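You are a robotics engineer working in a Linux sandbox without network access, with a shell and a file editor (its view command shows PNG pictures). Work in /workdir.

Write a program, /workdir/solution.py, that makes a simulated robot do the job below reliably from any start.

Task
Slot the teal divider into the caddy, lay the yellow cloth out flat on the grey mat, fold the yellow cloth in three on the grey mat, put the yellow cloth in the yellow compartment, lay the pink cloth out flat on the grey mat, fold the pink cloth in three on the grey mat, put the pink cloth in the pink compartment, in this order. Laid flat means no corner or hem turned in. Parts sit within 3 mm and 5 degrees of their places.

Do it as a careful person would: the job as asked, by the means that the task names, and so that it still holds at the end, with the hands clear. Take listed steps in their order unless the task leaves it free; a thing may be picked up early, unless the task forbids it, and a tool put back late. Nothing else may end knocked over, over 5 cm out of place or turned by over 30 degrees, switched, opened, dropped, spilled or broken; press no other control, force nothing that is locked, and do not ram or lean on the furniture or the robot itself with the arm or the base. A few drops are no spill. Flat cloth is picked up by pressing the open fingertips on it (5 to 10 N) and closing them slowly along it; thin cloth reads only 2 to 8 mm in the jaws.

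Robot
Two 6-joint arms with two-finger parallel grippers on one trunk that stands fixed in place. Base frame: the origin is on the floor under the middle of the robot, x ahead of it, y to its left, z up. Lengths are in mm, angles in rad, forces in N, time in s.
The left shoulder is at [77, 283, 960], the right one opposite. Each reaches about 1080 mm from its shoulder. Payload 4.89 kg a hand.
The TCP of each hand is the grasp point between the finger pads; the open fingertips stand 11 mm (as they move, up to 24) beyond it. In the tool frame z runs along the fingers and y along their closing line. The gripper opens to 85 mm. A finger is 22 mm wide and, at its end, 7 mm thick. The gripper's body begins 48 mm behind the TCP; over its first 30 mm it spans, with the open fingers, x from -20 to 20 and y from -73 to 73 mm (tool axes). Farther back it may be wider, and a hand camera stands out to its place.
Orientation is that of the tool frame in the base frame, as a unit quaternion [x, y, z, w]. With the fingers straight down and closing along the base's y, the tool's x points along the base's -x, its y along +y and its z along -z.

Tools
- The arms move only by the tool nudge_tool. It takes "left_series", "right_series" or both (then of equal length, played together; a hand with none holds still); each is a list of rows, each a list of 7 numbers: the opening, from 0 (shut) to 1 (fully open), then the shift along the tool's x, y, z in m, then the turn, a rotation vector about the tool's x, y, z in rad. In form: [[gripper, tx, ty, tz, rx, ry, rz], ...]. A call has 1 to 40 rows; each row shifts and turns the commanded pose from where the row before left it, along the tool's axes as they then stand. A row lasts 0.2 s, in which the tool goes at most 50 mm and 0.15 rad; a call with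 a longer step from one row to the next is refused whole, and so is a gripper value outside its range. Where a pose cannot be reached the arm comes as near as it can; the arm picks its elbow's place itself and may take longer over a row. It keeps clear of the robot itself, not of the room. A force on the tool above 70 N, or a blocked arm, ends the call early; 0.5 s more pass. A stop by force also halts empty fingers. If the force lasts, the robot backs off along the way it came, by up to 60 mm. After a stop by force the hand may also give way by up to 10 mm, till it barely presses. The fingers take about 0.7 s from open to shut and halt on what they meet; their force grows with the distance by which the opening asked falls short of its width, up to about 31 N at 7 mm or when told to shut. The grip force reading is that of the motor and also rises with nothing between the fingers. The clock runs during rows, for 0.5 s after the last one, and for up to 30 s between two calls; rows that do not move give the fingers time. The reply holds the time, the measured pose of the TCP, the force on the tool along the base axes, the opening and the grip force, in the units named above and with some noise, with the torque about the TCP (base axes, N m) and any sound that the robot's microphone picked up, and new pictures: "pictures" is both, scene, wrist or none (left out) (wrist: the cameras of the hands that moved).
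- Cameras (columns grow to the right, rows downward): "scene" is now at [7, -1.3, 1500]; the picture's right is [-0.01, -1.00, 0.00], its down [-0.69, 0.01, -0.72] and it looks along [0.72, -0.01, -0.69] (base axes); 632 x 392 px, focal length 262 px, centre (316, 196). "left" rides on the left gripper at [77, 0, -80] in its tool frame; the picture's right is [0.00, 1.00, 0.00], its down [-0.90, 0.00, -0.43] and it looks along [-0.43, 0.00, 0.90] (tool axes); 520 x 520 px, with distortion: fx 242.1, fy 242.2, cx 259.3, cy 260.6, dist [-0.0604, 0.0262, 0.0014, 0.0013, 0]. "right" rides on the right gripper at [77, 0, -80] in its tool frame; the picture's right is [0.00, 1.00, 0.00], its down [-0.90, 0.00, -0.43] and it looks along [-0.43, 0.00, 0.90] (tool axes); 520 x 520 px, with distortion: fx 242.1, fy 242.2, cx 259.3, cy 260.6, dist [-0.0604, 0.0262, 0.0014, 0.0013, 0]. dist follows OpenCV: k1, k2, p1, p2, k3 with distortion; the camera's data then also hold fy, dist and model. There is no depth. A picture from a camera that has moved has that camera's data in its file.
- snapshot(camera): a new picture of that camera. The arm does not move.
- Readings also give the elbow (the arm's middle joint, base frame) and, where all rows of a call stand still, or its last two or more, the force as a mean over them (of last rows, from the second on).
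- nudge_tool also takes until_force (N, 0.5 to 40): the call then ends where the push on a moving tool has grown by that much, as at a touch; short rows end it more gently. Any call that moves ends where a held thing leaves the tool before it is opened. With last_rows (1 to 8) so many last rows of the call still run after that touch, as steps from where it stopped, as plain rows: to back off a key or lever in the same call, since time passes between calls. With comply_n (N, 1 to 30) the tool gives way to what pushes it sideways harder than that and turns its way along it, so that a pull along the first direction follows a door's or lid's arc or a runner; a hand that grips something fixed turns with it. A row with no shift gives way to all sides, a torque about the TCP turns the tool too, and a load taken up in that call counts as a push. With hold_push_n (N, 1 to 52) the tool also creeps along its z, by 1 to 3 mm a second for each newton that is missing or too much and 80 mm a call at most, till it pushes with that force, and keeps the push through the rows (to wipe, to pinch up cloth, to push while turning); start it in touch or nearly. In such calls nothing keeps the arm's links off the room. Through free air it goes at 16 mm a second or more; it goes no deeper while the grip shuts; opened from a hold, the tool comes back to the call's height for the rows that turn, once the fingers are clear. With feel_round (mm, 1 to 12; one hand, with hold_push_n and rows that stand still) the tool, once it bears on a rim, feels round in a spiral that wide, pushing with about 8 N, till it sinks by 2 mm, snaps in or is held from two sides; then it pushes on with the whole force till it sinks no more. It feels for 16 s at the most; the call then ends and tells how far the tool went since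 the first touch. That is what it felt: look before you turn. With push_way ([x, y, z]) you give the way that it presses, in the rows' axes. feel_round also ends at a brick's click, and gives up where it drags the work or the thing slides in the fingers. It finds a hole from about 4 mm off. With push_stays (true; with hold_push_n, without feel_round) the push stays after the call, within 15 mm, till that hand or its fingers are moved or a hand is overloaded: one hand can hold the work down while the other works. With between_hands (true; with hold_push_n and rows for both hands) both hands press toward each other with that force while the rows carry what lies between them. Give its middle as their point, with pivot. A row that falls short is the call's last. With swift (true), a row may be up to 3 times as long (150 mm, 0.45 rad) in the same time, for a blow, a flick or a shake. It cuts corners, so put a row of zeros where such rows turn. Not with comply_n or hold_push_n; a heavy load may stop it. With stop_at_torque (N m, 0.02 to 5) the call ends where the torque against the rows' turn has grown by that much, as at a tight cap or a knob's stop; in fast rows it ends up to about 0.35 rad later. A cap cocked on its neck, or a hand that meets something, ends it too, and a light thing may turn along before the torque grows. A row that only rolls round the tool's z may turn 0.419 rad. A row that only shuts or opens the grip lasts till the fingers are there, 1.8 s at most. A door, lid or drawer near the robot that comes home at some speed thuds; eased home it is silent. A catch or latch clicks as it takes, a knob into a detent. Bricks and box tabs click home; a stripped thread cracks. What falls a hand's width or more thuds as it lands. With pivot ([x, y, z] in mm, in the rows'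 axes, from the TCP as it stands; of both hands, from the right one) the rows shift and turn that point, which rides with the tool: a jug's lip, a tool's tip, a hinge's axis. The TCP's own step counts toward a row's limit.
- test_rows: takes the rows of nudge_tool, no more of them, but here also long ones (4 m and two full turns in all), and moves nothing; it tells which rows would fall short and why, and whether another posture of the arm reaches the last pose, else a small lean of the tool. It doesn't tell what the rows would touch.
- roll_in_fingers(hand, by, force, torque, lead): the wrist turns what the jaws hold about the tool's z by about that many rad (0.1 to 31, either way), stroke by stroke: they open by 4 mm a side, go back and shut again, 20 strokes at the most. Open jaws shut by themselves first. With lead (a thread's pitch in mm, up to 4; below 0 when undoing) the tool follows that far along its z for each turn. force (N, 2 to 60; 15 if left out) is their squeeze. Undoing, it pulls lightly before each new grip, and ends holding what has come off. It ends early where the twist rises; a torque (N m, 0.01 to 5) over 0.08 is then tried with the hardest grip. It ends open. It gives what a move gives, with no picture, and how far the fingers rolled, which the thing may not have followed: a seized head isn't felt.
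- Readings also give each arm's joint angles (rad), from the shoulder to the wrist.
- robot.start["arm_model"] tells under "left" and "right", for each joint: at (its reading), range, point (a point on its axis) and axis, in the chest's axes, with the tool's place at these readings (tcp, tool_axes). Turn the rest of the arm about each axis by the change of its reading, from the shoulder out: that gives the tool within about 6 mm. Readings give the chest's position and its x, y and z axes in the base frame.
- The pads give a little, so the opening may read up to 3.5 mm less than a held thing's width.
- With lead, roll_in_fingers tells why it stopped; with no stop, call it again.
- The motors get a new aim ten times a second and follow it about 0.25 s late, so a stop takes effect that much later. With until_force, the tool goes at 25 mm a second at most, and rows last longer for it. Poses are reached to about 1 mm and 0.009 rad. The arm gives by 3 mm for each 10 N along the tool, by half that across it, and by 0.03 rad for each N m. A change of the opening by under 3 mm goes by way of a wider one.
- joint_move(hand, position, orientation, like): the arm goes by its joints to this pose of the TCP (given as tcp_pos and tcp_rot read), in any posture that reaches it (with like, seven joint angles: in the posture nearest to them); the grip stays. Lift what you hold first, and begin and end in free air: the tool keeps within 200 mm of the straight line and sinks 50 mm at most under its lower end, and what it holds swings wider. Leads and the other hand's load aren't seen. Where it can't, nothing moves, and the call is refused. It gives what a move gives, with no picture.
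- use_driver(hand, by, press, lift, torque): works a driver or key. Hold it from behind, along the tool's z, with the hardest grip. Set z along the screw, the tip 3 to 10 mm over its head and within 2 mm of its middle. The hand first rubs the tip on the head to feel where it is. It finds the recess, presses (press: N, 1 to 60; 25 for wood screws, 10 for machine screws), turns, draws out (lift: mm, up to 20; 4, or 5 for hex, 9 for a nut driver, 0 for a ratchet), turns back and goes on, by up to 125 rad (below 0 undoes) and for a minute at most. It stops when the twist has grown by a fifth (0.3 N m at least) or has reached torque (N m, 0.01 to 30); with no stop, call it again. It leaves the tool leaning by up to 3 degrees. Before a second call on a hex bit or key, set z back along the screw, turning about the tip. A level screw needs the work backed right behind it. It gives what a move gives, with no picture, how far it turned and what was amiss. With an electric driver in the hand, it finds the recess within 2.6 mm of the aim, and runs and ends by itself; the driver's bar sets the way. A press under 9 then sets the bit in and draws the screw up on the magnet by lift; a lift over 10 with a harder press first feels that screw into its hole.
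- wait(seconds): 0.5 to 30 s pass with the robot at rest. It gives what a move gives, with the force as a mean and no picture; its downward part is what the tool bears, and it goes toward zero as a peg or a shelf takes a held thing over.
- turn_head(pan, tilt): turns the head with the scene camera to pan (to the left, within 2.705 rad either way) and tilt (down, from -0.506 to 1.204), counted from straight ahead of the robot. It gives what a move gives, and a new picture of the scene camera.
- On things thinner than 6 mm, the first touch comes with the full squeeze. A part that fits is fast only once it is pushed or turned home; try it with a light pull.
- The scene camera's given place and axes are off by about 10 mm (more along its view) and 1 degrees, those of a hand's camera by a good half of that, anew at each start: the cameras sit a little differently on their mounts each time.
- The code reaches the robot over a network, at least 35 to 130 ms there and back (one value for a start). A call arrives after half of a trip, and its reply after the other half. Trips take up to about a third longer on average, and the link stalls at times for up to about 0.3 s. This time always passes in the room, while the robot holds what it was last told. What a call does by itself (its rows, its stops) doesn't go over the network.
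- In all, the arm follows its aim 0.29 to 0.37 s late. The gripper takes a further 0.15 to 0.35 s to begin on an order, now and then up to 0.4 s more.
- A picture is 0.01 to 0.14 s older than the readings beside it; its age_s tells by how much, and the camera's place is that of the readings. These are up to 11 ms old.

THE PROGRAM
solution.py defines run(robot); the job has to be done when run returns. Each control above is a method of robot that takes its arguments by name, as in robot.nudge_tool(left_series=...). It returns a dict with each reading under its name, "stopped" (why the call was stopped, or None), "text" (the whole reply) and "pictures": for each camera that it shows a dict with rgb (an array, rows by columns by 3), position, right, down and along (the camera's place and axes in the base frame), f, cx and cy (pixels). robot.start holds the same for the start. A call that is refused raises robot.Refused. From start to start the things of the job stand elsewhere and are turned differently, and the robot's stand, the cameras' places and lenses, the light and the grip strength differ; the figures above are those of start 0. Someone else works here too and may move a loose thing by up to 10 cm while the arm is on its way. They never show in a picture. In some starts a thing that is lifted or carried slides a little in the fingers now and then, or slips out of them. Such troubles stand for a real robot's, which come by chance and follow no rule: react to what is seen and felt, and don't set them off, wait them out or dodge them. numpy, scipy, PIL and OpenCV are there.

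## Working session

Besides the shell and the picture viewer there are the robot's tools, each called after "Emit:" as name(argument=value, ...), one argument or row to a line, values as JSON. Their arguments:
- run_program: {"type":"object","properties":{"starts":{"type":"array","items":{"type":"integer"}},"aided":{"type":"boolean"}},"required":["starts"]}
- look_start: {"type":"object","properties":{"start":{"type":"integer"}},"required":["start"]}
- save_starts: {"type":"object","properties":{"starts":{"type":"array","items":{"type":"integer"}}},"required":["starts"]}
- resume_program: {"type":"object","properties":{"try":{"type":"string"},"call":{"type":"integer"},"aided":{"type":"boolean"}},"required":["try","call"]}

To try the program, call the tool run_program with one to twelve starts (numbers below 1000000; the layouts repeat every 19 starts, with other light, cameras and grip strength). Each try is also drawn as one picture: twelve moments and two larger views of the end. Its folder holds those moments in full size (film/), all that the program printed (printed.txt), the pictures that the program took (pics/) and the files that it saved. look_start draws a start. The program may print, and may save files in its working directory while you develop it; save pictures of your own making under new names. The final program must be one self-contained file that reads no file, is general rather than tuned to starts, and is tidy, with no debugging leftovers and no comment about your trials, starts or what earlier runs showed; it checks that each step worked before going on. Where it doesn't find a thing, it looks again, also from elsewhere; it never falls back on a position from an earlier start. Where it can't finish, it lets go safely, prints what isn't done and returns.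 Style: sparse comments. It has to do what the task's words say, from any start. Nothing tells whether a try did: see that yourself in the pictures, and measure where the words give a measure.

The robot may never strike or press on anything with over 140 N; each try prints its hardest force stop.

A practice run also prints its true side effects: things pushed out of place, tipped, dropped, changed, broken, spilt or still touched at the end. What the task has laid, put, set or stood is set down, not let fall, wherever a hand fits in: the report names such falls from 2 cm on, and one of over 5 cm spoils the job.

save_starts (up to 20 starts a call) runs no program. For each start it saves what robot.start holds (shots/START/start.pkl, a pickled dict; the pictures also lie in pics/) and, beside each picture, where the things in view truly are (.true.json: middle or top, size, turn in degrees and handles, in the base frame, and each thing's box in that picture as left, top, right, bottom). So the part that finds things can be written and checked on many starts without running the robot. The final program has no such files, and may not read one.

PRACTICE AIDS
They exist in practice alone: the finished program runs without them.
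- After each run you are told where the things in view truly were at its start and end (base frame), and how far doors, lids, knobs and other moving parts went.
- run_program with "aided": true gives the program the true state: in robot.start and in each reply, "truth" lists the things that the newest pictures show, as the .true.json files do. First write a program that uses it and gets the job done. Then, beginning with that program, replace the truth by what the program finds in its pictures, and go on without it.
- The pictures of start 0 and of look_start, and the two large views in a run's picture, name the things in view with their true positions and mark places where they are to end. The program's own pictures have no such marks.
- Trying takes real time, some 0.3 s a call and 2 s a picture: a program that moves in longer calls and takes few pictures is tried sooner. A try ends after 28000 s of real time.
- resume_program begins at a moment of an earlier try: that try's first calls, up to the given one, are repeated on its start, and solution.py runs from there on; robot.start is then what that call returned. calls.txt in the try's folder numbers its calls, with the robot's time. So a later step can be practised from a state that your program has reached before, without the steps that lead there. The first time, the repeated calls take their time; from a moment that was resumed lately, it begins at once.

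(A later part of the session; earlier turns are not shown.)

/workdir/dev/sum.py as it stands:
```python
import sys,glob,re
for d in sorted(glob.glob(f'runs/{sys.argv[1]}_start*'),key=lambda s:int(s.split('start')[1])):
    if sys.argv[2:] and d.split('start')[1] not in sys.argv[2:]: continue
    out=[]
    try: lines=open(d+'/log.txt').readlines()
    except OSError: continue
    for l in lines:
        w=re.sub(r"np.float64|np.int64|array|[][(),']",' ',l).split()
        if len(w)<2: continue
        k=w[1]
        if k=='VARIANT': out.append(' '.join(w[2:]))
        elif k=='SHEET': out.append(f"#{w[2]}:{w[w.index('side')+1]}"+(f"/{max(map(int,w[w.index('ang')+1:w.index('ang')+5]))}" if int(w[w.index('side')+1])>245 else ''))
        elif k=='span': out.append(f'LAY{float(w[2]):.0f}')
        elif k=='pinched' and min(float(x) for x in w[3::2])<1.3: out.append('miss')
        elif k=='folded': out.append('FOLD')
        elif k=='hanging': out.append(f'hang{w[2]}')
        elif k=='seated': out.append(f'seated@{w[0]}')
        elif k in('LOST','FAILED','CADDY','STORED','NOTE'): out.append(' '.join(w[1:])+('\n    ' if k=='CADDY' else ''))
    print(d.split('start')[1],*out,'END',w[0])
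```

Emit:
run_program(
  starts=[95,97,98,100,102,104,105,107,109,110,112,113],
  aided=true,
)

```text
start 95: the program ran to its end; ended at 844 s after 433 calls; force stops 0; side effects: none; picture: runs/031_start95/film.png
truly, at the start (base frame, mm): caddy divider middle [1021.0, -112.0, 768.0], turned -69.0 degrees; yellow cloth middle [703.0, 300.0, 756.0]; grey mat top [760.0, -25.0, 742.0], turned -90.0 degrees; yellow compartment top [765.0, -285.0, 745.0], turned -90.0 degrees; pink cloth middle [877.0, 318.0, 757.0]; pink compartment top [765.0, -415.0, 745.0], turned -90.0 degrees; cloth caddy middle [765.0, -350.0, 760.0], turned -90.0 degrees; wash tub middle [792.0, 311.0, 757.0], turned -85.0 degrees; tin middle [715.0, 470.0, 749.0], turned -78.0 degrees
truly, at the end (base frame, mm): caddy divider middle [768.0, -349.0, 767.0], turned 0.0 degrees; yellow cloth middle [770.0, -284.0, 752.0]; grey mat top [760.0, -25.0, 742.0], turned -90.0 degrees; yellow compartment top [769.0, -284.0, 745.0], turned -90.0 degrees; pink cloth middle [766.0, -415.0, 751.0]; pink compartment top [768.0, -414.0, 745.0], turned -90.0 degrees; tin middle [715.0, 470.0, 749.0], turned -78.0 degrees; pink box right front ear middle [689.0, 568.0, 741.0], turned to -0.0 degrees (shut 90.0, open 0.0); pink box inner wall middle [633.0, 680.0, 741.0], turned to -0.0 degrees (shut 90.0, open 0.0); cloth caddy middle [769.0, -349.0, 760.0], turned -90.0 degrees; pink box wall top middle [661.0, 680.0, 741.0], turned to -0.0 degrees (shut 90.0, open 0.0); pink box front wall middle [690.0, 680.0, 741.0], turned to -0.0 degrees (shut 90.0, open 0.0); ring cutter middle [815.0, 470.0, 750.0], turned -90.0 degrees
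truly, parts that move: pink box right front ear turns from 90 (shut) to 0 (open) degrees: -0 at the start, -0 to -0 on the way, -0 at the end; pink box inner wall turns from 90 (shut) to 0 (open) degrees: -0 at the start, -0 to -0 on the way, -0 at the end; pink box wall top turns from 90 (shut) to 0 (open) degrees: -0 at the start, -0 to -0 on the way, -0 at the end; pink box front wall turns from 90 (shut) to 0 (open) degrees: -0 at the start, -0 to -0 on the way, -0 at the end; pink box right side turns from 90 (shut) to 0 (open) degrees: 0 at the start, 0 to 0 on the way, 0 at the end; pink box right back ear turns from 90 (shut) to 0 (open) degrees: 0 at the start, 0 to 0 on the way, 0 at the end; pink box right lid wing turns from 90 (shut) to 0 (open) degrees: 0 at the start, 0 to 0 on the way, 0 at the end; pink box back wall turns from 90 (shut) to 0 (open) degrees: -0 at the start, -0 to -0 on the way, -0 at the end

start 97: the program ran to its end; ended at 2529 s after 1228 calls; force stops 0; side effects: none; picture: runs/031_start97/film.png
truly, at the start (base frame, mm): caddy divider middle [1006.0, -160.0, 768.0], turned -91.0 degrees; yellow cloth middle [709.0, 200.0, 756.0]; grey mat top [760.0, -125.0, 742.0], turned -90.0 degrees; yellow compartment top [765.0, -385.0, 745.0], turned -90.0 degrees; pink cloth middle [883.0, 183.0, 757.0]; pink compartment top [765.0, -515.0, 745.0], turned -90.0 degrees; tin middle [715.0, 370.0, 749.0], turned -78.0 degrees; wash tub middle [798.0, 193.0, 757.0], turned -96.0 degrees; pink box right front ear middle [689.0, 468.0, 741.0], turned to -0.0 degrees (shut 90.0, open 0.0); ring cutter middle [815.0, 370.0, 750.0], turned -90.0 degrees; pink box right side middle [791.0, 468.0, 741.0],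 turned to 0.0 degrees (shut 90.0, open 0.0)
truly, at the end (base frame, mm): caddy divider middle [769.0, -450.0, 767.0], turned 0.0 degrees; yellow cloth middle [701.0, -181.0, 754.0]; grey mat top [760.0, -125.0, 742.0], turned -90.0 degrees; yellow compartment top [769.0, -385.0, 745.0], turned -90.0 degrees; pink cloth middle [879.0, 180.0, 757.0]; pink compartment top [769.0, -515.0, 745.0], turned -90.0 degrees; pink box inner wall middle [633.0, 580.0, 741.0], turned to -0.0 degrees (shut 90.0, open 0.0); pink box right front ear middle [689.0, 468.0, 741.0], turned to -0.0 degrees (shut 90.0, open 0.0); pink box wall top middle [661.0, 580.0, 741.0], turned to -0.0 degrees (shut 90.0, open 0.0); tin middle [715.0, 370.0, 749.0], turned -78.0 degrees; pink box front wall middle [690.0, 580.0, 741.0], turned to -0.0 degrees (shut 90.0, open 0.0); cloth caddy middle [769.0, -450.0, 760.0], turned -90.0 degrees; pink box right side middle [791.0, 468.0, 741.0], turned to 0.0 degrees (shut 90.0, open 0.0); pink box left front ear middle [689.0, 691.0, 741.0], turned to -0.0 degrees (shut 90.0, open 0.0)
truly, parts that move: pink box right front ear turns from 90 (shut) to 0 (open) degrees: -0 at the start, -0 to -0 on the way, -0 at the end; pink box right side turns from 90 (shut) to 0 (open) degrees: 0 at the start, 0 to 0 on the way, 0 at the end; pink box inner wall turns from 90 (shut) to 0 (open) degrees: -0 at the start, -0 to -0 on the way, -0 at the end; pink box wall top turns from 90 (shut) to 0 (open) degrees: -0 at the start, -0 to -0 on the way, -0 at the end; pink box front wall turns from 90 (shut) to 0 (open) degrees: -0 at the start, -0 to -0 on the way, -0 at the end; pink box left front ear turns from 90 (shut) to 0 (open) degrees: -0 at the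 start, -0 to -0 on the way, -0 at the end; pink box right back ear turns from 90 (shut) to 0 (open) degrees: 0 at the start, 0 to 0 on the way, 0 at the end; pink box right lid wing turns from 90 (shut) to 0 (open) degrees: 0 at the start, 0 to 0 on the way, 0 at the end
Stopped: the yellow cloth could not be folded and put away. Not done: lay out, fold and store the yellow cloth; lay out, fold and store the pink cloth.

start 98: the program ran to its end; ended at 579 s after 292 calls; force stops 0; side effects: none; picture: runs/031_start98/film.png
truly, at the start (base frame, mm): caddy divider middle [925.0, 15.0, 768.0], turned -93.0 degrees; yellow cloth middle [708.0, 301.0, 756.0]; grey mat top [710.0, 25.0, 742.0], turned -90.0 degrees; yellow compartment top [715.0, -235.0, 745.0], turned -90.0 degrees; pink cloth middle [883.0, 308.0, 757.0]; pink compartment top [715.0, -365.0, 745.0], turned -90.0 degrees; cloth caddy middle [715.0, -300.0, 760.0], turned -90.0 degrees; tin middle [665.0, 520.0, 749.0], turned -78.0 degrees; wash tub middle [797.0, 307.0, 757.0], turned -89.0 degrees; ring cutter middle [765.0, 520.0, 750.0], turned -90.0 degrees; pink box right front ear middle [639.0, 618.0, 741.0], turned to -0.0 degrees (shut 90.0, open 0.0); pink box right side middle [741.0, 618.0, 741.0], turned to 0.0 degrees (shut 90.0, open 0.0)
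truly, at the end (base frame, mm): caddy divider middle [718.0, -302.0, 767.0], turned 179.0 degrees; yellow cloth middle [721.0, -236.0, 753.0]; grey mat top [710.0, 25.0, 742.0], turned -90.0 degrees; yellow compartment top [718.0, -237.0, 745.0], turned -91.0 degrees; pink cloth middle [720.0, -369.0, 752.0]; pink compartment top [717.0, -367.0, 745.0], turned -91.0 degrees; tin middle [665.0, 520.0, 749.0], turned -78.0 degrees; pink box right front ear middle [639.0, 618.0, 741.0], turned to -0.0 degrees (shut 90.0, open 0.0); cloth caddy middle [717.0, -302.0, 760.0], turned -91.0 degrees; folded teal t-shirt middle [646.0, -706.0, 770.0], turned -89.0 degrees; ring cutter middle [765.0, 520.0, 750.0], turned -90.0 degrees; folded teal t-shirt middle [643.0, -715.0, 750.0], turned -91.0 degrees; pink box inner wall middle [583.0, 730.0, 741.0], turned to -0.0 degrees (shut 90.0, open 0.0); pink box right side middle [741.0, 618.0, 741.0], turned to 0.0 degrees (shut 90.0, open 0.0); pink box wall top middle [611.0, 730.0, 741.0], turned to -0.0 degrees (shut 90.0, open 0.0)
truly, parts that move: pink box right front ear turns from 90 (shut) to 0 (open) degrees: -0 at the start, -0 to -0 on the way, -0 at the end; pink box right side turns from 90 (shut) to 0 (open) degrees: 0 at the start, 0 to 0 on the way, 0 at the end; pink box inner wall turns from 90 (shut) to 0 (open) degrees: -0 at the start, -0 to -0 on the way, -0 at the end; pink box wall top turns from 90 (shut) to 0 (open) degrees: -0 at the start, -0 to -0 on the way, -0 at the end; pink box front wall turns from 90 (shut) to 0 (open) degrees: -0 at the start, -0 to -0 on the way, -0 at the end; pink box right back ear turns from 90 (shut) to 0 (open) degrees: 0 at the start, 0 to 0 on the way, 0 at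 the end; pink box right lid wing turns from 90 (shut) to 0 (open) degrees: 0 at the start, 0 to 0 on the way, 0 at the end; pink box back wall turns from 90 (shut) to 0 (open) degrees: -0 at the start, -0 to -0 on the way, -0 at the end

start 100: the program ran to its end; ended at 765 s after 385 calls; force stops 0; side effects: none; picture: runs/031_start100/film.png
truly, at the start (base frame, mm): caddy divider middle [898.0, -115.0, 768.0], turned -71.0 degrees; yellow cloth middle [608.0, 331.0, 756.0]; grey mat top [660.0, 25.0, 742.0], turned -90.0 degrees; yellow compartment top [665.0, -235.0, 745.0], turned -90.0 degrees; pink cloth middle [781.0, 349.0, 757.0]; pink compartment top [665.0, -365.0, 745.0], turned -90.0 degrees; wash tub middle [696.0, 342.0, 757.0], turned -85.0 degrees; cloth caddy middle [665.0, -300.0, 760.0], turned -90.0 degrees; tin middle [615.0, 520.0, 749.0], turned -78.0 degrees; ring cutter middle [715.0, 520.0, 750.0], turned -90.0 degrees; pink box right front ear middle [589.0, 618.0, 741.0], turned to -0.0 degrees (shut 90.0, open 0.0); pink box right side middle [691.0, 618.0, 741.0], turned to 0.0 degrees (shut 90.0, open 0.0)
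truly, at the end (base frame, mm): caddy divider middle [670.0, -300.0, 767.0], turned 0.0 degrees; yellow cloth middle [671.0, -236.0, 753.0]; grey mat top [660.0, 25.0, 742.0], turned -90.0 degrees; yellow compartment top [670.0, -235.0, 745.0], turned -90.0 degrees; pink cloth middle [667.0, -367.0, 750.0]; pink compartment top [670.0, -365.0, 745.0], turned -90.0 degrees; tin middle [615.0, 520.0, 749.0], turned -78.0 degrees; pink box right front ear middle [589.0, 618.0, 741.0], turned to -0.0 degrees (shut 90.0, open 0.0); cloth caddy middle [670.0, -300.0, 760.0], turned -90.0 degrees; wash tub middle [696.0, 339.0, 757.0], turned -84.0 degrees; ring cutter middle [715.0, 520.0, 750.0], turned -90.0 degrees; folded teal t-shirt middle [596.0, -706.0, 770.0], turned -89.0 degrees; pink box right side middle [691.0, 618.0, 741.0], turned to 0.0 degrees (shut 90.0, open 0.0); folded teal t-shirt middle [593.0, -715.0, 750.0], turned -91.0 degrees; pink box inner wall middle [533.0, 730.0, 741.0], turned to -0.0 degrees (shut 90.0, open 0.0); pink box wall top middle [561.0, 730.0, 741.0], turned to -0.0 degrees (shut 90.0, open 0.0)
truly, parts that move: pink box right front ear turns from 90 (shut) to 0 (open) degrees: -0 at the start, -0 to -0 on the way, -0 at the end; pink box right side turns from 90 (shut) to 0 (open) degrees: 0 at the start, 0 to 0 on the way, 0 at the end; pink box inner wall turns from 90 (shut) to 0 (open) degrees: -0 at the start, -0 to -0 on the way, -0 at the end; pink box wall top turns from 90 (shut) to 0 (open) degrees: -0 at the start, -0 to -0 on the way, -0 at the end; pink box front wall turns from 90 (shut) to 0 (open) degrees: -0 at the start, -0 to -0 on the way, -0 at the end; pink box right back ear turns from 90 (shut) to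 0 (open) degrees: 0 at the start, 0 to 0 on the way, 0 at the end; pink box right lid wing turns from 90 (shut) to 0 (open) degrees: 0 at the start, 0 to 0 on the way, 0 at the end; pink box back wall turns from 90 (shut) to 0 (open) degrees: -0 at the start, -0 to -0 on the way, -0 at the end

start 102: the program ran to its end; ended at 503 s after 256 calls; force stops 0; side effects: none; picture: runs/031_start102/film.png
truly, at the start (base frame, mm): caddy divider middle [950.0, -119.0, 768.0], turned -103.0 degrees; yellow cloth middle [742.0, 307.0, 756.0]; grey mat top [710.0, -25.0, 742.0], turned -90.0 degrees; yellow compartment top [715.0, -285.0, 745.0], turned -90.0 degrees; pink cloth middle [907.0, 250.0, 757.0]; pink compartment top [715.0, -415.0, 745.0], turned -90.0 degrees; tin middle [665.0, 470.0, 749.0], turned -78.0 degrees; cloth caddy middle [715.0, -350.0, 760.0], turned -90.0 degrees; wash tub middle [827.0, 280.0, 757.0], turned -110.0 degrees; ring cutter middle [765.0, 470.0, 750.0], turned -90.0 degrees; pink box right front ear middle [639.0, 568.0, 741.0], turned to -0.0 degrees (shut 90.0, open 0.0)
truly, at the end (base frame, mm): caddy divider middle [718.0, -350.0, 767.0], turned 0.0 degrees; yellow cloth middle [721.0, -292.0, 751.0]; grey mat top [710.0, -25.0, 742.0], turned -90.0 degrees; yellow compartment top [718.0, -285.0, 745.0], turned -90.0 degrees; pink cloth middle [714.0, -408.0, 752.0]; pink compartment top [718.0, -415.0, 745.0], turned -90.0 degrees; tin middle [665.0, 470.0, 749.0], turned -78.0 degrees; pink box right front ear middle [639.0, 568.0, 741.0], turned to -0.0 degrees (shut 90.0, open 0.0); cloth caddy middle [718.0, -350.0, 760.0], turned -90.0 degrees; pink box inner wall middle [583.0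, 680.0, 741.0], turned to -0.0 degrees (shut 90.0, open 0.0); ring cutter middle [765.0, 470.0, 750.0], turned -90.0 degrees; pink box wall top middle [611.0, 680.0, 741.0], turned to -0.0 degrees (shut 90.0, open 0.0); pink box front wall middle [640.0, 680.0, 741.0], turned to -0.0 degrees (shut 90.0, open 0.0); pink box right side middle [741.0, 568.0, 741.0], turned to 0.0 degrees (shut 90.0, open 0.0)
truly, parts that move: pink box right front ear turns from 90 (shut) to 0 (open) degrees: -0 at the start, -0 to -0 on the way, -0 at the end; pink box inner wall turns from 90 (shut) to 0 (open) degrees: -0 at the start, -0 to -0 on the way, -0 at the end; pink box wall top turns from 90 (shut) to 0 (open) degrees: -0 at the start, -0 to -0 on the way, -0 at the end; pink box front wall turns from 90 (shut) to 0 (open) degrees: -0 at the start, -0 to -0 on the way, -0 at the end; pink box right side turns from 90 (shut) to 0 (open) degrees: 0 at the start, 0 to 0 on the way, 0 at the end; pink box right back ear turns from 90 (shut) to 0 (open) degrees: 0 at the start, 0 to 0 on the way, 0 at the end; pink box right lid wing turns from 90 (shut) to 0 (open) degrees: 0 at the start, 0 to 0 on the way, 0 at the end; pink box back wall turns from 90 (shut) to 0 (open) degrees: -0 at the start, -0 to -0 on the way, -0 at the end

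start 104: the program ran to its end; ended at 595 s after 291 calls; force stops 0; side effects: none; picture: runs/031_start104/film.png
truly, at the start (base frame, mm): caddy divider middle [967.0, -86.0, 768.0], turned -112.0 degrees; yellow cloth middle [661.0, 268.0, 756.0]; grey mat top [710.0, -25.0, 742.0], turned -90.0 degrees; yellow compartment top [715.0, -285.0, 745.0], turned -90.0 degrees; pink cloth middle [835.0, 283.0, 757.0]; pink compartment top [715.0, -415.0, 745.0], turned -90.0 degrees; cloth caddy middle [715.0, -350.0, 760.0], turned -90.0 degrees; wash tub middle [750.0, 277.0, 757.0], turned -86.0 degrees; tin middle [665.0, 470.0, 749.0], turned -78.0 degrees; ring cutter middle [765.0, 470.0, 750.0], turned -90.0 degrees; pink box right front ear middle [639.0, 568.0, 741.0], turned to -0.0 degrees (shut 90.0, open 0.0); pink box right side middle [741.0, 568.0, 741.0], turned to 0.0 degrees (shut 90.0, open 0.0); pink box right back ear middle [843.0, 568.0, 741.0], turned to 0.0 degrees (shut 90.0, open 0.0)
truly, at the end (base frame, mm): caddy divider middle [718.0, -350.0, 767.0], turned 0.0 degrees; yellow cloth middle [721.0, -284.0, 752.0]; grey mat top [710.0, -25.0, 742.0], turned -90.0 degrees; yellow compartment top [718.0, -285.0, 745.0], turned -90.0 degrees; pink cloth middle [720.0, -414.0, 752.0]; pink compartment top [718.0, -415.0, 745.0], turned -90.0 degrees; tin middle [665.0, 470.0, 749.0], turned -78.0 degrees; pink box right front ear middle [639.0, 568.0, 741.0], turned to -0.0 degrees (shut 90.0, open 0.0); cloth caddy middle [718.0, -350.0, 760.0], turned -90.0 degrees; pink box inner wall middle [583.0, 680.0, 741.0], turned to -0.0 degrees (shut 90.0, open 0.0); pink box wall top middle [611.0, 680.0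, 741.0], turned to -0.0 degrees (shut 90.0, open 0.0); ring cutter middle [765.0, 470.0, 750.0], turned -90.0 degrees; pink box front wall middle [640.0, 680.0, 741.0], turned to -0.0 degrees (shut 90.0, open 0.0); pink box right side middle [741.0, 568.0, 741.0], turned to 0.0 degrees (shut 90.0, open 0.0); wash tub middle [750.0, 277.0, 757.0], turned -86.0 degrees
truly, parts that move: pink box right front ear turns from 90 (shut) to 0 (open) degrees: -0 at the start, -0 to -0 on the way, -0 at the end; pink box right side turns from 90 (shut) to 0 (open) degrees: 0 at the start, 0 to 0 on the way, 0 at the end; pink box right back ear turns from 90 (shut) to 0 (open) degrees: 0 at the start, 0 to 0 on the way, 0 at the end; pink box inner wall turns from 90 (shut) to 0 (open) degrees: -0 at the start, -0 to -0 on the way, -0 at the end; pink box wall top turns from 90 (shut) to 0 (open) degrees: -0 at the start, -0 to -0 on the way, -0 at the end; pink box front wall turns from 90 (shut) to 0 (open) degrees: -0 at the start, -0 to -0 on the way, -0 at the end; pink box right lid wing turns from 90 (shut) to 0 (open) degrees: 0 at the start, 0 to 0 on the way, 0 at the end; pink box back wall turns from 90 (shut) to 0 (open) degrees: -0 at the start, -0 to -0 on the way, -0 at the end

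start 105: the program ran to its end; ended at 542 s after 330 calls; force stops 0; side effects: none; picture: runs/031_start105/film.png
truly, at the start (base frame, mm): caddy divider middle [891.0, 35.0, 768.0], turned -101.0 degrees; yellow cloth middle [673.0, 321.0, 756.0]; grey mat top [660.0, 25.0, 742.0], turned -90.0 degrees; yellow compartment top [665.0, -235.0, 745.0], turned -90.0 degrees; pink cloth middle [848.0, 313.0, 757.0]; pink compartment top [665.0, -365.0, 745.0], turned -90.0 degrees; cloth caddy middle [665.0, -300.0, 760.0], turned -90.0 degrees; tin middle [615.0, 520.0, 749.0], turned -78.0 degrees; wash tub middle [762.0, 319.0, 757.0], turned -94.0 degrees; ring cutter middle [715.0, 520.0, 750.0], turned -90.0 degrees; pink box right front ear middle [589.0, 618.0, 741.0], turned to -0.0 degrees (shut 90.0, open 0.0)
truly, at the end (base frame, mm): caddy divider middle [669.0, -299.0, 767.0], turned 0.0 degrees; yellow cloth middle [654.0, 9.0, 752.0]; grey mat top [660.0, 25.0, 742.0], turned -90.0 degrees; yellow compartment top [669.0, -234.0, 745.0], turned -90.0 degrees; pink cloth middle [844.0, 312.0, 757.0]; pink compartment top [669.0, -364.0, 745.0], turned -90.0 degrees; tin middle [615.0, 520.0, 749.0], turned -78.0 degrees; pink box right front ear middle [589.0, 618.0, 741.0], turned to -0.0 degrees (shut 90.0, open 0.0); cloth caddy middle [669.0, -299.0, 760.0], turned -90.0 degrees; ring cutter middle [715.0, 520.0, 750.0], turned -90.0 degrees; folded teal t-shirt middle [596.0, -706.0, 770.0], turned -89.0 degrees; pink box right side middle [691.0, 618.0, 741.0], turned to 0.0 degrees (shut 90.0, open 0.0); folded teal t-shirt middle [593.0, -715.0, 750.0], turned -91.0 degrees; pink box inner wall middle [533.0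, 730.0, 741.0], turned to -0.0 degrees (shut 90.0, open 0.0); pink box wall top middle [561.0, 730.0, 741.0], turned to -0.0 degrees (shut 90.0, open 0.0); wash tub middle [762.0, 318.0, 757.0], turned -93.0 degrees
truly, parts that move: pink box right front ear turns from 90 (shut) to 0 (open) degrees: -0 at the start, -0 to -0 on the way, -0 at the end; pink box right side turns from 90 (shut) to 0 (open) degrees: 0 at the start, 0 to 0 on the way, 0 at the end; pink box inner wall turns from 90 (shut) to 0 (open) degrees: -0 at the start, -0 to -0 on the way, -0 at the end; pink box wall top turns from 90 (shut) to 0 (open) degrees: -0 at the start, -0 to -0 on the way, -0 at the end; pink box front wall turns from 90 (shut) to 0 (open) degrees: -0 at the start, -0 to -0 on the way, -0 at the end; pink box right back ear turns from 90 (shut) to 0 (open) degrees: 0 at the start, 0 to 0 on the way, 0 at the end; pink box right lid wing turns from 90 (shut) to 0 (open) degrees: 0 at the start, 0 to 0 on the way, 0 at the end; pink box back wall turns from 90 (shut) to 0 (open) degrees: -0 at the start, -0 to -0 on the way, -0 at the end
Stopped: the yellow cloth could not be laid flat. Not done: lay out, fold and store the yellow cloth; lay out, fold and store the pink cloth.

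start 107: the program ran to its end; ended at 830 s after 415 calls; force stops 0; side effects: none; picture: runs/031_start107/film.png
truly, at the start (base frame, mm): caddy divider middle [958.0, 84.0, 768.0], turned -84.0 degrees; yellow cloth middle [685.0, 377.0, 756.0]; grey mat top [710.0, 75.0, 742.0], turned -90.0 degrees; yellow compartment top [715.0, -185.0, 745.0], turned -90.0 degrees; pink cloth middle [859.0, 370.0, 757.0]; pink compartment top [715.0, -315.0, 745.0], turned -90.0 degrees; wash tub middle [774.0, 375.0, 757.0], turned -93.0 degrees; cloth caddy middle [715.0, -250.0, 760.0], turned -90.0 degrees; tin middle [665.0, 570.0, 749.0], turned -78.0 degrees; ring cutter middle [765.0, 570.0, 750.0], turned -90.0 degrees; pink box right front ear middle [639.0, 668.0, 741.0], turned to -0.0 degrees (shut 90.0, open 0.0); pink box right side middle [741.0, 668.0, 741.0], turned to 0.0 degrees (shut 90.0, open 0.0)
truly, at the end (base frame, mm): caddy divider middle [718.0, -251.0, 767.0], turned 0.0 degrees; yellow cloth middle [721.0, -185.0, 751.0]; grey mat top [710.0, 75.0, 742.0], turned -90.0 degrees; yellow compartment top [719.0, -186.0, 745.0], turned -90.0 degrees; pink cloth middle [723.0, -308.0, 752.0]; pink compartment top [719.0, -316.0, 745.0], turned -90.0 degrees; tin middle [665.0, 570.0, 749.0], turned -78.0 degrees; folded teal t-shirt middle [646.0, -656.0, 770.0], turned -89.0 degrees; folded teal t-shirt middle [643.0, -665.0, 750.0], turned -91.0 degrees; pink box right front ear middle [639.0, 668.0, 741.0], turned to -0.0 degrees (shut 90.0, open 0.0); cloth caddy middle [719.0, -251.0, 760.0], turned -90.0 degrees; wash tub middle [773.0, 377.0, 757.0], turned -93.0 degrees; ring cutter middle [765.0, 570.0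, 750.0], turned -90.0 degrees
truly, parts that move: pink box right front ear turns from 90 (shut) to 0 (open) degrees: -0 at the start, -0 to -0 on the way, -0 at the end; pink box right side turns from 90 (shut) to 0 (open) degrees: 0 at the start, 0 to 0 on the way, 0 at the end; pink box right back ear turns from 90 (shut) to 0 (open) degrees: 0 at the start, 0 to 0 on the way, 0 at the end; pink box right lid wing turns from 90 (shut) to 0 (open) degrees: 0 at the start, 0 to 0 on the way, 0 at the end; pink box front wall turns from 90 (shut) to 0 (open) degrees: -0 at the start, -0 to -0 on the way, -0 at the end; pink box wall top turns from 90 (shut) to 0 (open) degrees: -0 at the start, -0 to -0 on the way, -0 at the end; pink box inner wall turns from 90 (shut) to 0 (open) degrees: -0 at the start, -0 to -0 on the way, -0 at the end; pink box back wall turns from 90 (shut) to 0 (open) degrees: -0 at the start, -0 to -0 on the way, -0 at the end

start 109: the program ran to its end; ended at 409 s after 216 calls; force stops 0; side effects: none; picture: runs/031_start109/film.png
truly, at the start (base frame, mm): caddy divider middle [961.0, -185.0, 768.0], turned -109.0 degrees; yellow cloth middle [633.0, 209.0, 756.0]; grey mat top [710.0, -75.0, 742.0], turned -90.0 degrees; yellow compartment top [715.0, -335.0, 745.0], turned -90.0 degrees; pink cloth middle [807.0, 207.0, 757.0]; pink compartment top [715.0, -465.0, 745.0], turned -90.0 degrees; wash tub middle [722.0, 210.0, 757.0], turned -91.0 degrees; cloth caddy middle [715.0, -400.0, 760.0], turned -90.0 degrees; tin middle [665.0, 420.0, 749.0], turned -78.0 degrees; ring cutter middle [765.0, 420.0, 750.0], turned -90.0 degrees; pink box right front ear middle [639.0, 518.0, 741.0], turned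 to -0.0 degrees (shut 90.0, open 0.0); divider rest middle [961.0, -185.0, 749.0], turned -109.0 degrees
truly, at the end (base frame, mm): caddy divider middle [715.0, -402.0, 767.0], turned -1.0 degrees; yellow cloth middle [719.0, -338.0, 750.0]; grey mat top [710.0, -75.0, 742.0], turned -90.0 degrees; yellow compartment top [716.0, -338.0, 745.0], turned -91.0 degrees; pink cloth middle [716.0, -469.0, 750.0]; pink compartment top [714.0, -468.0, 745.0], turned -91.0 degrees; tin middle [665.0, 420.0, 749.0], turned -78.0 degrees; pink box right front ear middle [639.0, 518.0, 741.0], turned to -0.0 degrees (shut 90.0, open 0.0); pink box inner wall middle [583.0, 630.0, 741.0], turned to -0.0 degrees (shut 90.0, open 0.0); cloth caddy middle [715.0, -403.0, 760.0], turned -91.0 degrees; pink box wall top middle [611.0, 630.0, 741.0], turned to -0.0 degrees (shut 90.0, open 0.0); pink box front wall middle [640.0, 630.0, 741.0], turned to -0.0 degrees (shut 90.0, open 0.0); pink box right side middle [741.0, 518.0, 741.0], turned to 0.0 degrees (shut 90.0, open 0.0); ring cutter middle [765.0, 420.0, 750.0], turned -90.0 degrees
truly, parts that move: pink box right front ear turns from 90 (shut) to 0 (open) degrees: -0 at the start, -0 to -0 on the way, -0 at the end; pink box inner wall turns from 90 (shut) to 0 (open) degrees: -0 at the start, -0 to -0 on the way, -0 at the end; pink box wall top turns from 90 (shut) to 0 (open) degrees: -0 at the start, -0 to -0 on the way, -0 at the end; pink box front wall turns from 90 (shut) to 0 (open) degrees: -0 at the start, -0 to -0 on the way, -0 at the end; pink box right side turns from 90 (shut) to 0 (open) degrees: 0 at the start, 0 to 0 on the way, 0 at the end; pink box right back ear turns from 90 (shut) to 0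 (open) degrees: 0 at the start, 0 to 0 on the way, 0 at the end; pink box right lid wing turns from 90 (shut) to 0 (open) degrees: 0 at the start, 0 to 0 on the way, 0 at the end; pink box back wall turns from 90 (shut) to 0 (open) degrees: -0 at the start, -0 to -0 on the way, -0 at the end

start 110: the program ran to its end; ended at 509 s after 259 calls; force stops 0; side effects: none; picture: runs/031_start110/film.png
truly, at the start (base frame, mm): caddy divider middle [924.0, -5.0, 768.0], turned -90.0 degrees; yellow cloth middle [599.0, 382.0, 756.0]; grey mat top [660.0, 75.0, 742.0], turned -90.0 degrees; yellow compartment top [665.0, -185.0, 745.0], turned -90.0 degrees; pink cloth middle [774.0, 379.0, 757.0]; pink compartment top [665.0, -315.0, 745.0], turned -90.0 degrees; cloth caddy middle [665.0, -250.0, 760.0], turned -90.0 degrees; wash tub middle [688.0, 382.0, 757.0], turned -92.0 degrees; divider rest middle [924.0, -5.0, 749.0], turned -90.0 degrees; tin middle [615.0, 570.0, 749.0], turned -78.0 degrees; ring cutter middle [715.0, 570.0, 750.0], turned -90.0 degrees
truly, at the end (base frame, mm): caddy divider middle [669.0, -250.0, 767.0], turned 0.0 degrees; yellow cloth middle [669.0, -173.0, 749.0]; grey mat top [660.0, 75.0, 742.0], turned -90.0 degrees; yellow compartment top [669.0, -185.0, 745.0], turned -90.0 degrees; pink cloth middle [664.0, -312.0, 751.0]; pink compartment top [669.0, -315.0, 745.0], turned -90.0 degrees; tin middle [615.0, 570.0, 749.0], turned -78.0 degrees; wash tub middle [688.0, 382.0, 757.0], turned -92.0 degrees; folded teal t-shirt middle [596.0, -656.0, 770.0], turned -89.0 degrees; folded teal t-shirt middle [593.0, -665.0, 750.0], turned -91.0 degrees; pink box right front ear middle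 [589.0, 668.0, 741.0], turned to -0.0 degrees (shut 90.0, open 0.0); ring cutter middle [715.0, 570.0, 750.0], turned -90.0 degrees; cloth caddy middle [669.0, -250.0, 760.0], turned -90.0 degrees; pink box right side middle [691.0, 668.0, 741.0], turned to 0.0 degrees (shut 90.0, open 0.0)
truly, parts that move: pink box right front ear turns from 90 (shut) to 0 (open) degrees: -0 at the start, -0 to -0 on the way, -0 at the end; pink box right side turns from 90 (shut) to 0 (open) degrees: 0 at the start, 0 to 0 on the way, 0 at the end; pink box right back ear turns from 90 (shut) to 0 (open) degrees: 0 at the start, 0 to 0 on the way, 0 at the end; pink box right lid wing turns from 90 (shut) to 0 (open) degrees: 0 at the start, 0 to 0 on the way, 0 at the end; pink box front wall turns from 90 (shut) to 0 (open) degrees: -0 at the start, -0 to -0 on the way, -0 at the end; pink box wall top turns from 90 (shut) to 0 (open) degrees: -0 at the start, -0 to -0 on the way, -0 at the end; pink box inner wall turns from 90 (shut) to 0 (open) degrees: -0 at the start, -0 to -0 on the way, -0 at the end; pink box back wall turns from 90 (shut) to 0 (open) degrees: -0 at the start, -0 to -0 on the way, -0 at the end

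start 112: the program ran to its end; ended at 486 s after 239 calls; force stops 1, the hardest at 70 N; side effects: none; picture: runs/031_start112/film.png
truly, at the start (base frame, mm): caddy divider middle [1010.0, -75.0, 768.0], turned -112.0 degrees; yellow cloth middle [702.0, 311.0, 756.0]; grey mat top [760.0, 25.0, 742.0], turned -90.0 degrees; yellow compartment top [765.0, -235.0, 745.0], turned -90.0 degrees; pink cloth middle [876.0, 313.0, 757.0]; pink compartment top [765.0, -365.0, 745.0], turned -90.0 degrees; cloth caddy middle [765.0, -300.0, 760.0], turned -90.0 degrees; wash tub middle [791.0, 314.0, 757.0], turned -90.0 degrees; tin middle [715.0, 520.0, 749.0], turned -78.0 degrees; divider rest middle [1010.0, -75.0, 749.0], turned -112.0 degrees
truly, at the end (base frame, mm): caddy divider middle [768.0, -299.0, 767.0], turned 0.0 degrees; yellow cloth middle [771.0, -229.0, 751.0]; grey mat top [760.0, 25.0, 742.0], turned -90.0 degrees; yellow compartment top [769.0, -235.0, 745.0], turned -90.0 degrees; pink cloth middle [771.0, -366.0, 751.0]; pink compartment top [769.0, -365.0, 745.0], turned -90.0 degrees; tin middle [715.0, 520.0, 749.0], turned -78.0 degrees; pink box right front ear middle [689.0, 618.0, 741.0], turned to -0.0 degrees (shut 90.0, open 0.0); cloth caddy middle [769.0, -300.0, 760.0], turned -90.0 degrees; folded teal t-shirt middle [696.0, -706.0, 770.0], turned -89.0 degrees; pink box inner wall middle [633.0, 730.0, 741.0], turned to -0.0 degrees (shut 90.0, open 0.0)
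truly, parts that move: pink box right front ear turns from 90 (shut) to 0 (open) degrees: -0 at the start, -0 to -0 on the way, -0 at the end; pink box inner wall turns from 90 (shut) to 0 (open) degrees: -0 at the start, -0 to -0 on the way, -0 at the end; pink box right side turns from 90 (shut) to 0 (open) degrees: 0 at the start, 0 to 0 on the way, 0 at the end; pink box right back ear turns from 90 (shut) to 0 (open) degrees: 0 at the start, 0 to 0 on the way, 0 at the end; pink box right lid wing turns from 90 (shut) to 0 (open) degrees: 0 at the start, 0 to 0 on the way, 0 at the end; pink box front wall turns from 90 (shut) to 0 (open) degrees: -0 at the start, -0 to -0 on the way, -0 at the end; pink box wall top turns from 90 (shut) to 0 (open) degrees: -0 at the start, -0 to -0 on the way, -0 at the end; pink box back wall turns from 90 (shut) to 0 (open) degrees: -0 at the start, -0 to -0 on the way, -0 at the end

start 113: the program ran to its end; ended at 458 s after 230 calls; force stops 0; side effects: none; picture: runs/031_start113/film.png
truly, at the start (base frame, mm): caddy divider middle [883.0, -155.0, 768.0], turned -99.0 degrees; yellow cloth middle [690.0, 202.0, 756.0]; grey mat top [660.0, -75.0, 742.0], turned -90.0 degrees; yellow compartment top [665.0, -335.0, 745.0], turned -90.0 degrees; pink cloth middle [864.0, 209.0, 757.0]; pink compartment top [665.0, -465.0, 745.0], turned -90.0 degrees; wash tub middle [779.0, 207.0, 757.0], turned -88.0 degrees; cloth caddy middle [665.0, -400.0, 760.0], turned -90.0 degrees; ring cutter middle [715.0, 420.0, 750.0], turned -90.0 degrees; tin middle [615.0, 420.0, 749.0], turned -78.0 degrees; pink box right side middle [691.0, 518.0, 741.0], turned to 0.0 degrees (shut 90.0, open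 0.0); divider rest middle [883.0, -155.0, 749.0], turned -99.0 degrees; pink box right front ear middle [589.0, 518.0, 741.0], turned to -0.0 degrees (shut 90.0, open 0.0); pink box right back ear middle [793.0, 518.0, 741.0], turned to 0.0 degrees (shut 90.0, open 0.0)
truly, at the end (base frame, mm): caddy divider middle [668.0, -399.0, 767.0], turned 0.0 degrees; yellow cloth middle [668.0, -332.0, 752.0]; grey mat top [660.0, -75.0, 742.0], turned -90.0 degrees; yellow compartment top [667.0, -334.0, 745.0], turned -90.0 degrees; pink cloth middle [669.0, -466.0, 749.0]; pink compartment top [667.0, -464.0, 745.0], turned -90.0 degrees; tin middle [615.0, 420.0, 749.0], turned -78.0 degrees; pink box right front ear middle [589.0, 518.0, 741.0], turned to -0.0 degrees (shut 90.0, open 0.0); cloth caddy middle [667.0, -399.0, 760.0], turned -90.0 degrees; pink box inner wall middle [533.0, 630.0, 741.0], turned to -0.0 degrees (shut 90.0, open 0.0); pink box wall top middle [561.0, 630.0, 741.0], turned to -0.0 degrees (shut 90.0, open 0.0); pink box front wall middle [590.0, 630.0, 741.0], turned to -0.0 degrees (shut 90.0, open 0.0); ring cutter middle [715.0, 420.0, 750.0], turned -90.0 degrees; pink box right side middle [691.0, 518.0, 741.0], turned to 0.0 degrees (shut 90.0, open 0.0); pink box middle [691.0, 630.0, 741.0], turned -90.0 degrees; pink box left front ear middle [589.0, 741.0, 741.0], turned to -0.0 degrees (shut 90.0, open 0.0)
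truly, parts that move: pink box right side turns from 90 (shut) to 0 (open) degrees: 0 at the start, 0 to 0 on the way, 0 at the end; pink box right front ear turns from 90 (shut) to 0 (open) degrees: -0 at the start, -0 to -0 on the way, -0 at the end; pink box right back ear turns from 90 (shut) to 0 (open) degrees: 0 at the start, 0 to 0 on the way, 0 at the end; pink box inner wall turns from 90 (shut) to 0 (open) degrees: -0 at the start, -0 to -0 on the way, -0 at the end; pink box wall top turns from 90 (shut) to 0 (open) degrees: -0 at the start, -0 to -0 on the way, -0 at the end; pink box front wall turns from 90 (shut) to 0 (open) degrees: -0 at the start, -0 to -0 on the way, -0 at the end; pink box left front ear turns from 90 (shut) to 0 (open) degrees: -0 at the start, -0 to -0 on the way, -0 at the end; pink box right lid wing turns from 90 (shut) to 0 (open) degrees: 0 at the start, 0 to 0 on the way, 0 at the end
```

```bash
cd /workdir; python3 dev/sum.py 031 | cut -c1-2500
```

```text
95 0 { gap : 36} seated@102.8 #1:172 LAY171 #2:249/131 #3:255/112 #4:257/102 #5:257/102 miss FOLD #6:153 NOTE squeezed 8.1 NOTE squeezed 7.2 NOTE squeezed 7.5 NOTE waited 7.3 2.9 hang200 #8:185 LAY230 #9:201 #10:205 LAY225 #11:249/138 #12:254/116 #13:255/115 LOST left right 0.0 0.1 #14:244 LAY229 #15:244 #16:254/106 #17:256/106 #18:256/107 FOLD #19:153 hang96 STORED 0.37 129 -30 123 40 -138 26 -127 -41 27.0 #22:174 #23:201 LAY183 #24:247/106 #25:255/103 #26:256/102 miss FOLD #27:153 NOTE squeezed 8.8 NOTE squeezed 2.7 hang80 STORED 0.26 120 -30 126 40 -129 38 -124 -43 32.0 END 840.6
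97 2 {} seated@112.5 #1:171 LAY190 #2:242 #3:255/110 FOLD #4:153 NOTE squeezed 9.4 NOTE squeezed 9.4 NOTE squeezed 9.4 NOTE waited 2.5 8.6 hang212 #6:191 LAY256 #7:187 LOST right 0.0 #8:160 LAY165 #9:209 #10:216 LAY173 #11:214 #12:216 LAY176 #13:214 #14:220 LAY225 #15:236 LAY215 #16:232 LAY209 #17:243 #18:252/106 #19:254/98 #20:254/98 #21:255/98 miss FOLD #22:149 NOTE squeezed 10.3 NOTE squeezed 10.1 NOTE squeezed 9.7 NOTE waited 8.7 2.4 hang204 #24:175 LAY229 #25:244 #26:253/106 #27:255/107 FOLD #28:153 NOTE squeezed 9.8 NOTE squeezed 9.8 NOTE squeezed 9.3 NOTE waited 9.3 2.4 hang208 #30:244 miss LAY238 #31:224 LAY231 #32:246/103 #33:250/98 #34:255/102 #35:255/107 miss FOLD #36:152 NOTE squeezed 11.2 9.2 NOTE squeezed 11.2 9.4 NOTE squeezed 11.2 8.9 NOTE waited 11.2 8.2 hang84 STORED 0.4 2060 78 38 -132 107 -142 81 55 -41 57.0 #39:135 #40:134 #41:134 #42:134 #43:134 #44:134 #45:134 #46:134 LAY112 #47:188 #48:223 LAY224 #49:249/119 #50:254/128 #51:254/123 #52:251/115 #53:254/115 LAY232 #54:249/115 #55:254/115 #56:254/115 #57:254/115 #58:253/115 #59:254/115 miss LAY241 #60:245 #61:252/106 #62:254/107 FOLD #63:151 NOTE squeezed 8.5 NOTE squeezed 8.2 NOTE squeezed 8.2 NOTE waited 8.2 2.9 hang92 STORED 0.67 1556 149 44 -108 52 -121 -43 114 -47 42.0 miss #66:126 #67:126 #68:126 LAY125 #69:174 LAY196 #70:235 #71:239 LAY230 #72:229 #73:242 #74:243 #75:249/141 #76:247/137 #77:250/131 LAY223 #78:247/129 #79:254/132 #80:255/125 #81:255/136 #82:255/122 LAY220 #83:244 #84:251/111 #85:251/115 #86:255/111 #87:256/111 miss FOLD #88:152 hang196 #90:178 LOST right 0.0 FAILED the yellow cloth could not be folded and put away END 2522.9
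98 3 { gap : 36 fgap : 36} LOST right 0.1 seated@199.0 #4:172 LAY172 #5:249/118 #6:254/116 #7:256/106 #8:256/106 FOLD #9:154 hang92 STORED 0.29 120 -42 125 40 -136 34 -122 -42 38.0 #12:174 #13:201 LAY200 #14:244 #15:255/95 #16:256/95 FOLD #17:154 hang100 STORED 0.34 128 -38 130 43 -137 29 -121 -33 40.0 END 576.7
100 5 {} seated@98.1 #1:172 LAY179 #2:236 LAY231 #3:254/113 #4:254/104 #5:255/134 #6:256/112 #7:255/122 miss FOLD #8:154 NOTE squeezed 10.1 NOTE squeezed 9.8 NOTE squeezed 10.3 NOTE waited 9.6 2.7 hang196 #10:188 LAY219 #11:253/135 #12:253/115 #13:254/128 #14:254/111 #15:255/116 miss FOLD #16:154 NOTE squeezed 7.4 NOTE squeezed 7.4 NOTE squeezed 5.6 hang88 STORED 0.34 127 -26 131 29 -136 35 -122 -36 41.0 #19:174 LAY200 #20:244 LAY231 #21:246/111 #22:255/102 #23:256/103 miss FOLD #24:150 hang84 STORED 0.26 130 -18 120 55 -129 29 -120 -57 20.0 END 762.4
102 7 { fgap : 36} seated@103.1 #1:173 LAY176 #2:251/117 #3:254/119 #4:255/102 #5:256/102 FOLD #6:155 hang88 STORED 0.26 135 16 -119 46 -130 -30 119 -59 23.0 #9:175 #10:202 LAY195 #11:243 LAY229 #12:254/98 #13:255/98 FOLD #14:153 hang108 STORED 0.4 126 -26 123 42 -128 41 -139 -34 31.0 END 499.2
104 9 { gap : 36} seated@111.6 #1:172 LAY184 #2:244 #3:252/111 #4:252/104 #5:255/128 #6:256/115 #7:256/124 LAY229 #8:253/119 #9:255/111 #10:255/115 miss FOLD #11:151 hang88 STORED 0.38 131 -25 132 43 -134 31 -115 -23 38.0 #14:173 LAY198 #15:246/115 #16:255/115 #17:256/110 miss FOLD #18:151 hang88 STORED 0.33 123 -42 123 44 -136 34 -125 -34 27.0 END 592.3
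105 10 { gap : 36} seated@106.8 #1:172 LAY183 LOST right 0.3 #2:144 #3:144 #4:144 #5:143 #6:144 #7:143 #8:144 #9:143 #10:144 #11:144 #12:144 #13:144 #14:144 #15:144 #16:144 #17:144 #18:143 #19:144 #20:144 #21:144 #22:144 #23:143 #24:143 #25:144 #26:144 FAILED the yellow cloth could not be laid flat END 538.0
107 12 {} seated@108.9 #1:173 LAY171 #2:236 #3:235 LAY206 #4:232 #5:232 LAY210 #6:225 #7:234 LAY203 #8:233 #9:233 LAY199 #10:227 #11:231 LAY212 #12:230 miss LAY234 #13:245 #14:253/115 #15:254/106 #16:255/111 miss FOLD #17:155 hang88 STORED 0.27 125 -43 122 48 -133 42 -124 -35 26.0 #20:175 #21:201 LAY202 #22:243 LAY232 #23:253/110 #24:256/115 FOLD #25:150 hang100 STORED 0.39 131 33 -124 43 -132 -15 117 -46 30.0 END 826.8
109 14 { gap : 36 fgap : 36} seated@100.1 #1:172 LAY186 #2:247/115 #3:254/113 FOLD #4:152 hang104 STORED 0.33 131 -29 131 36 -138 30 -123 -30 37.0 #7:174 LAY197 #8:245 #9:256/99 #10:257/94 FOLD #11:152 hang72 STORED 0.26 127 -31 132 43 -124 36 -124 -43 28.0 END 406.4
110 15 {} seated@102.3 #1:172 LAY190 #2:249/98 #3:255/98 #4:256/107 #5:256/106 miss FOLD #6:150 hang84 STORED 0.31 129 -28 119 59 -140 49 -123 -30 21.0 #9:174 #10:200 LAY181 #11:247/102 #12:255/102 #13:256/98 miss FOLD #14:152 NOTE squeezed 4.5 hang84 STORED 0.24 117 -34 125 49 -126 42 -133 -22 30.0 END 505.7
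112 17 { fgap : 36} seated@104.9 #1:172 LAY165 #2:247/174 #3:254/128 #4:255/118 #5:256/108 FOLD #6:156 NOTE squeezed 6.7 NOTE squeezed 5.6 hang96 STORED 0.26 133 -25 129 48 -125 48 -121 -32 34.0 #9:174 #10:164 LAY182 #11:239 #12:255/106 FOLD #13:156 hang96 STORED 0.32 133 31 -123 44 -122 -33 123 -36 36.0 END 483.2
113 18 { gap : 36 fgap : 36} seated@101.9 #1:171 LAY188 #2:251/146 #3:254/115 #4:256/107 #5:256/106 FOLD #6:154 NOTE squeezed 8.0 NOTE squeezed 2.4 hang96 STORED 0.25 131 -19 126 51 -135 31 -126 -45 27.0 #9:174 LAY207 #10:254/98 #11:256/99 #12:256/106 FOLD #13:154 hang96 STORED 0.2 120 -44 131 40 -138 34 -128 -35 28.0 END 454.7
```

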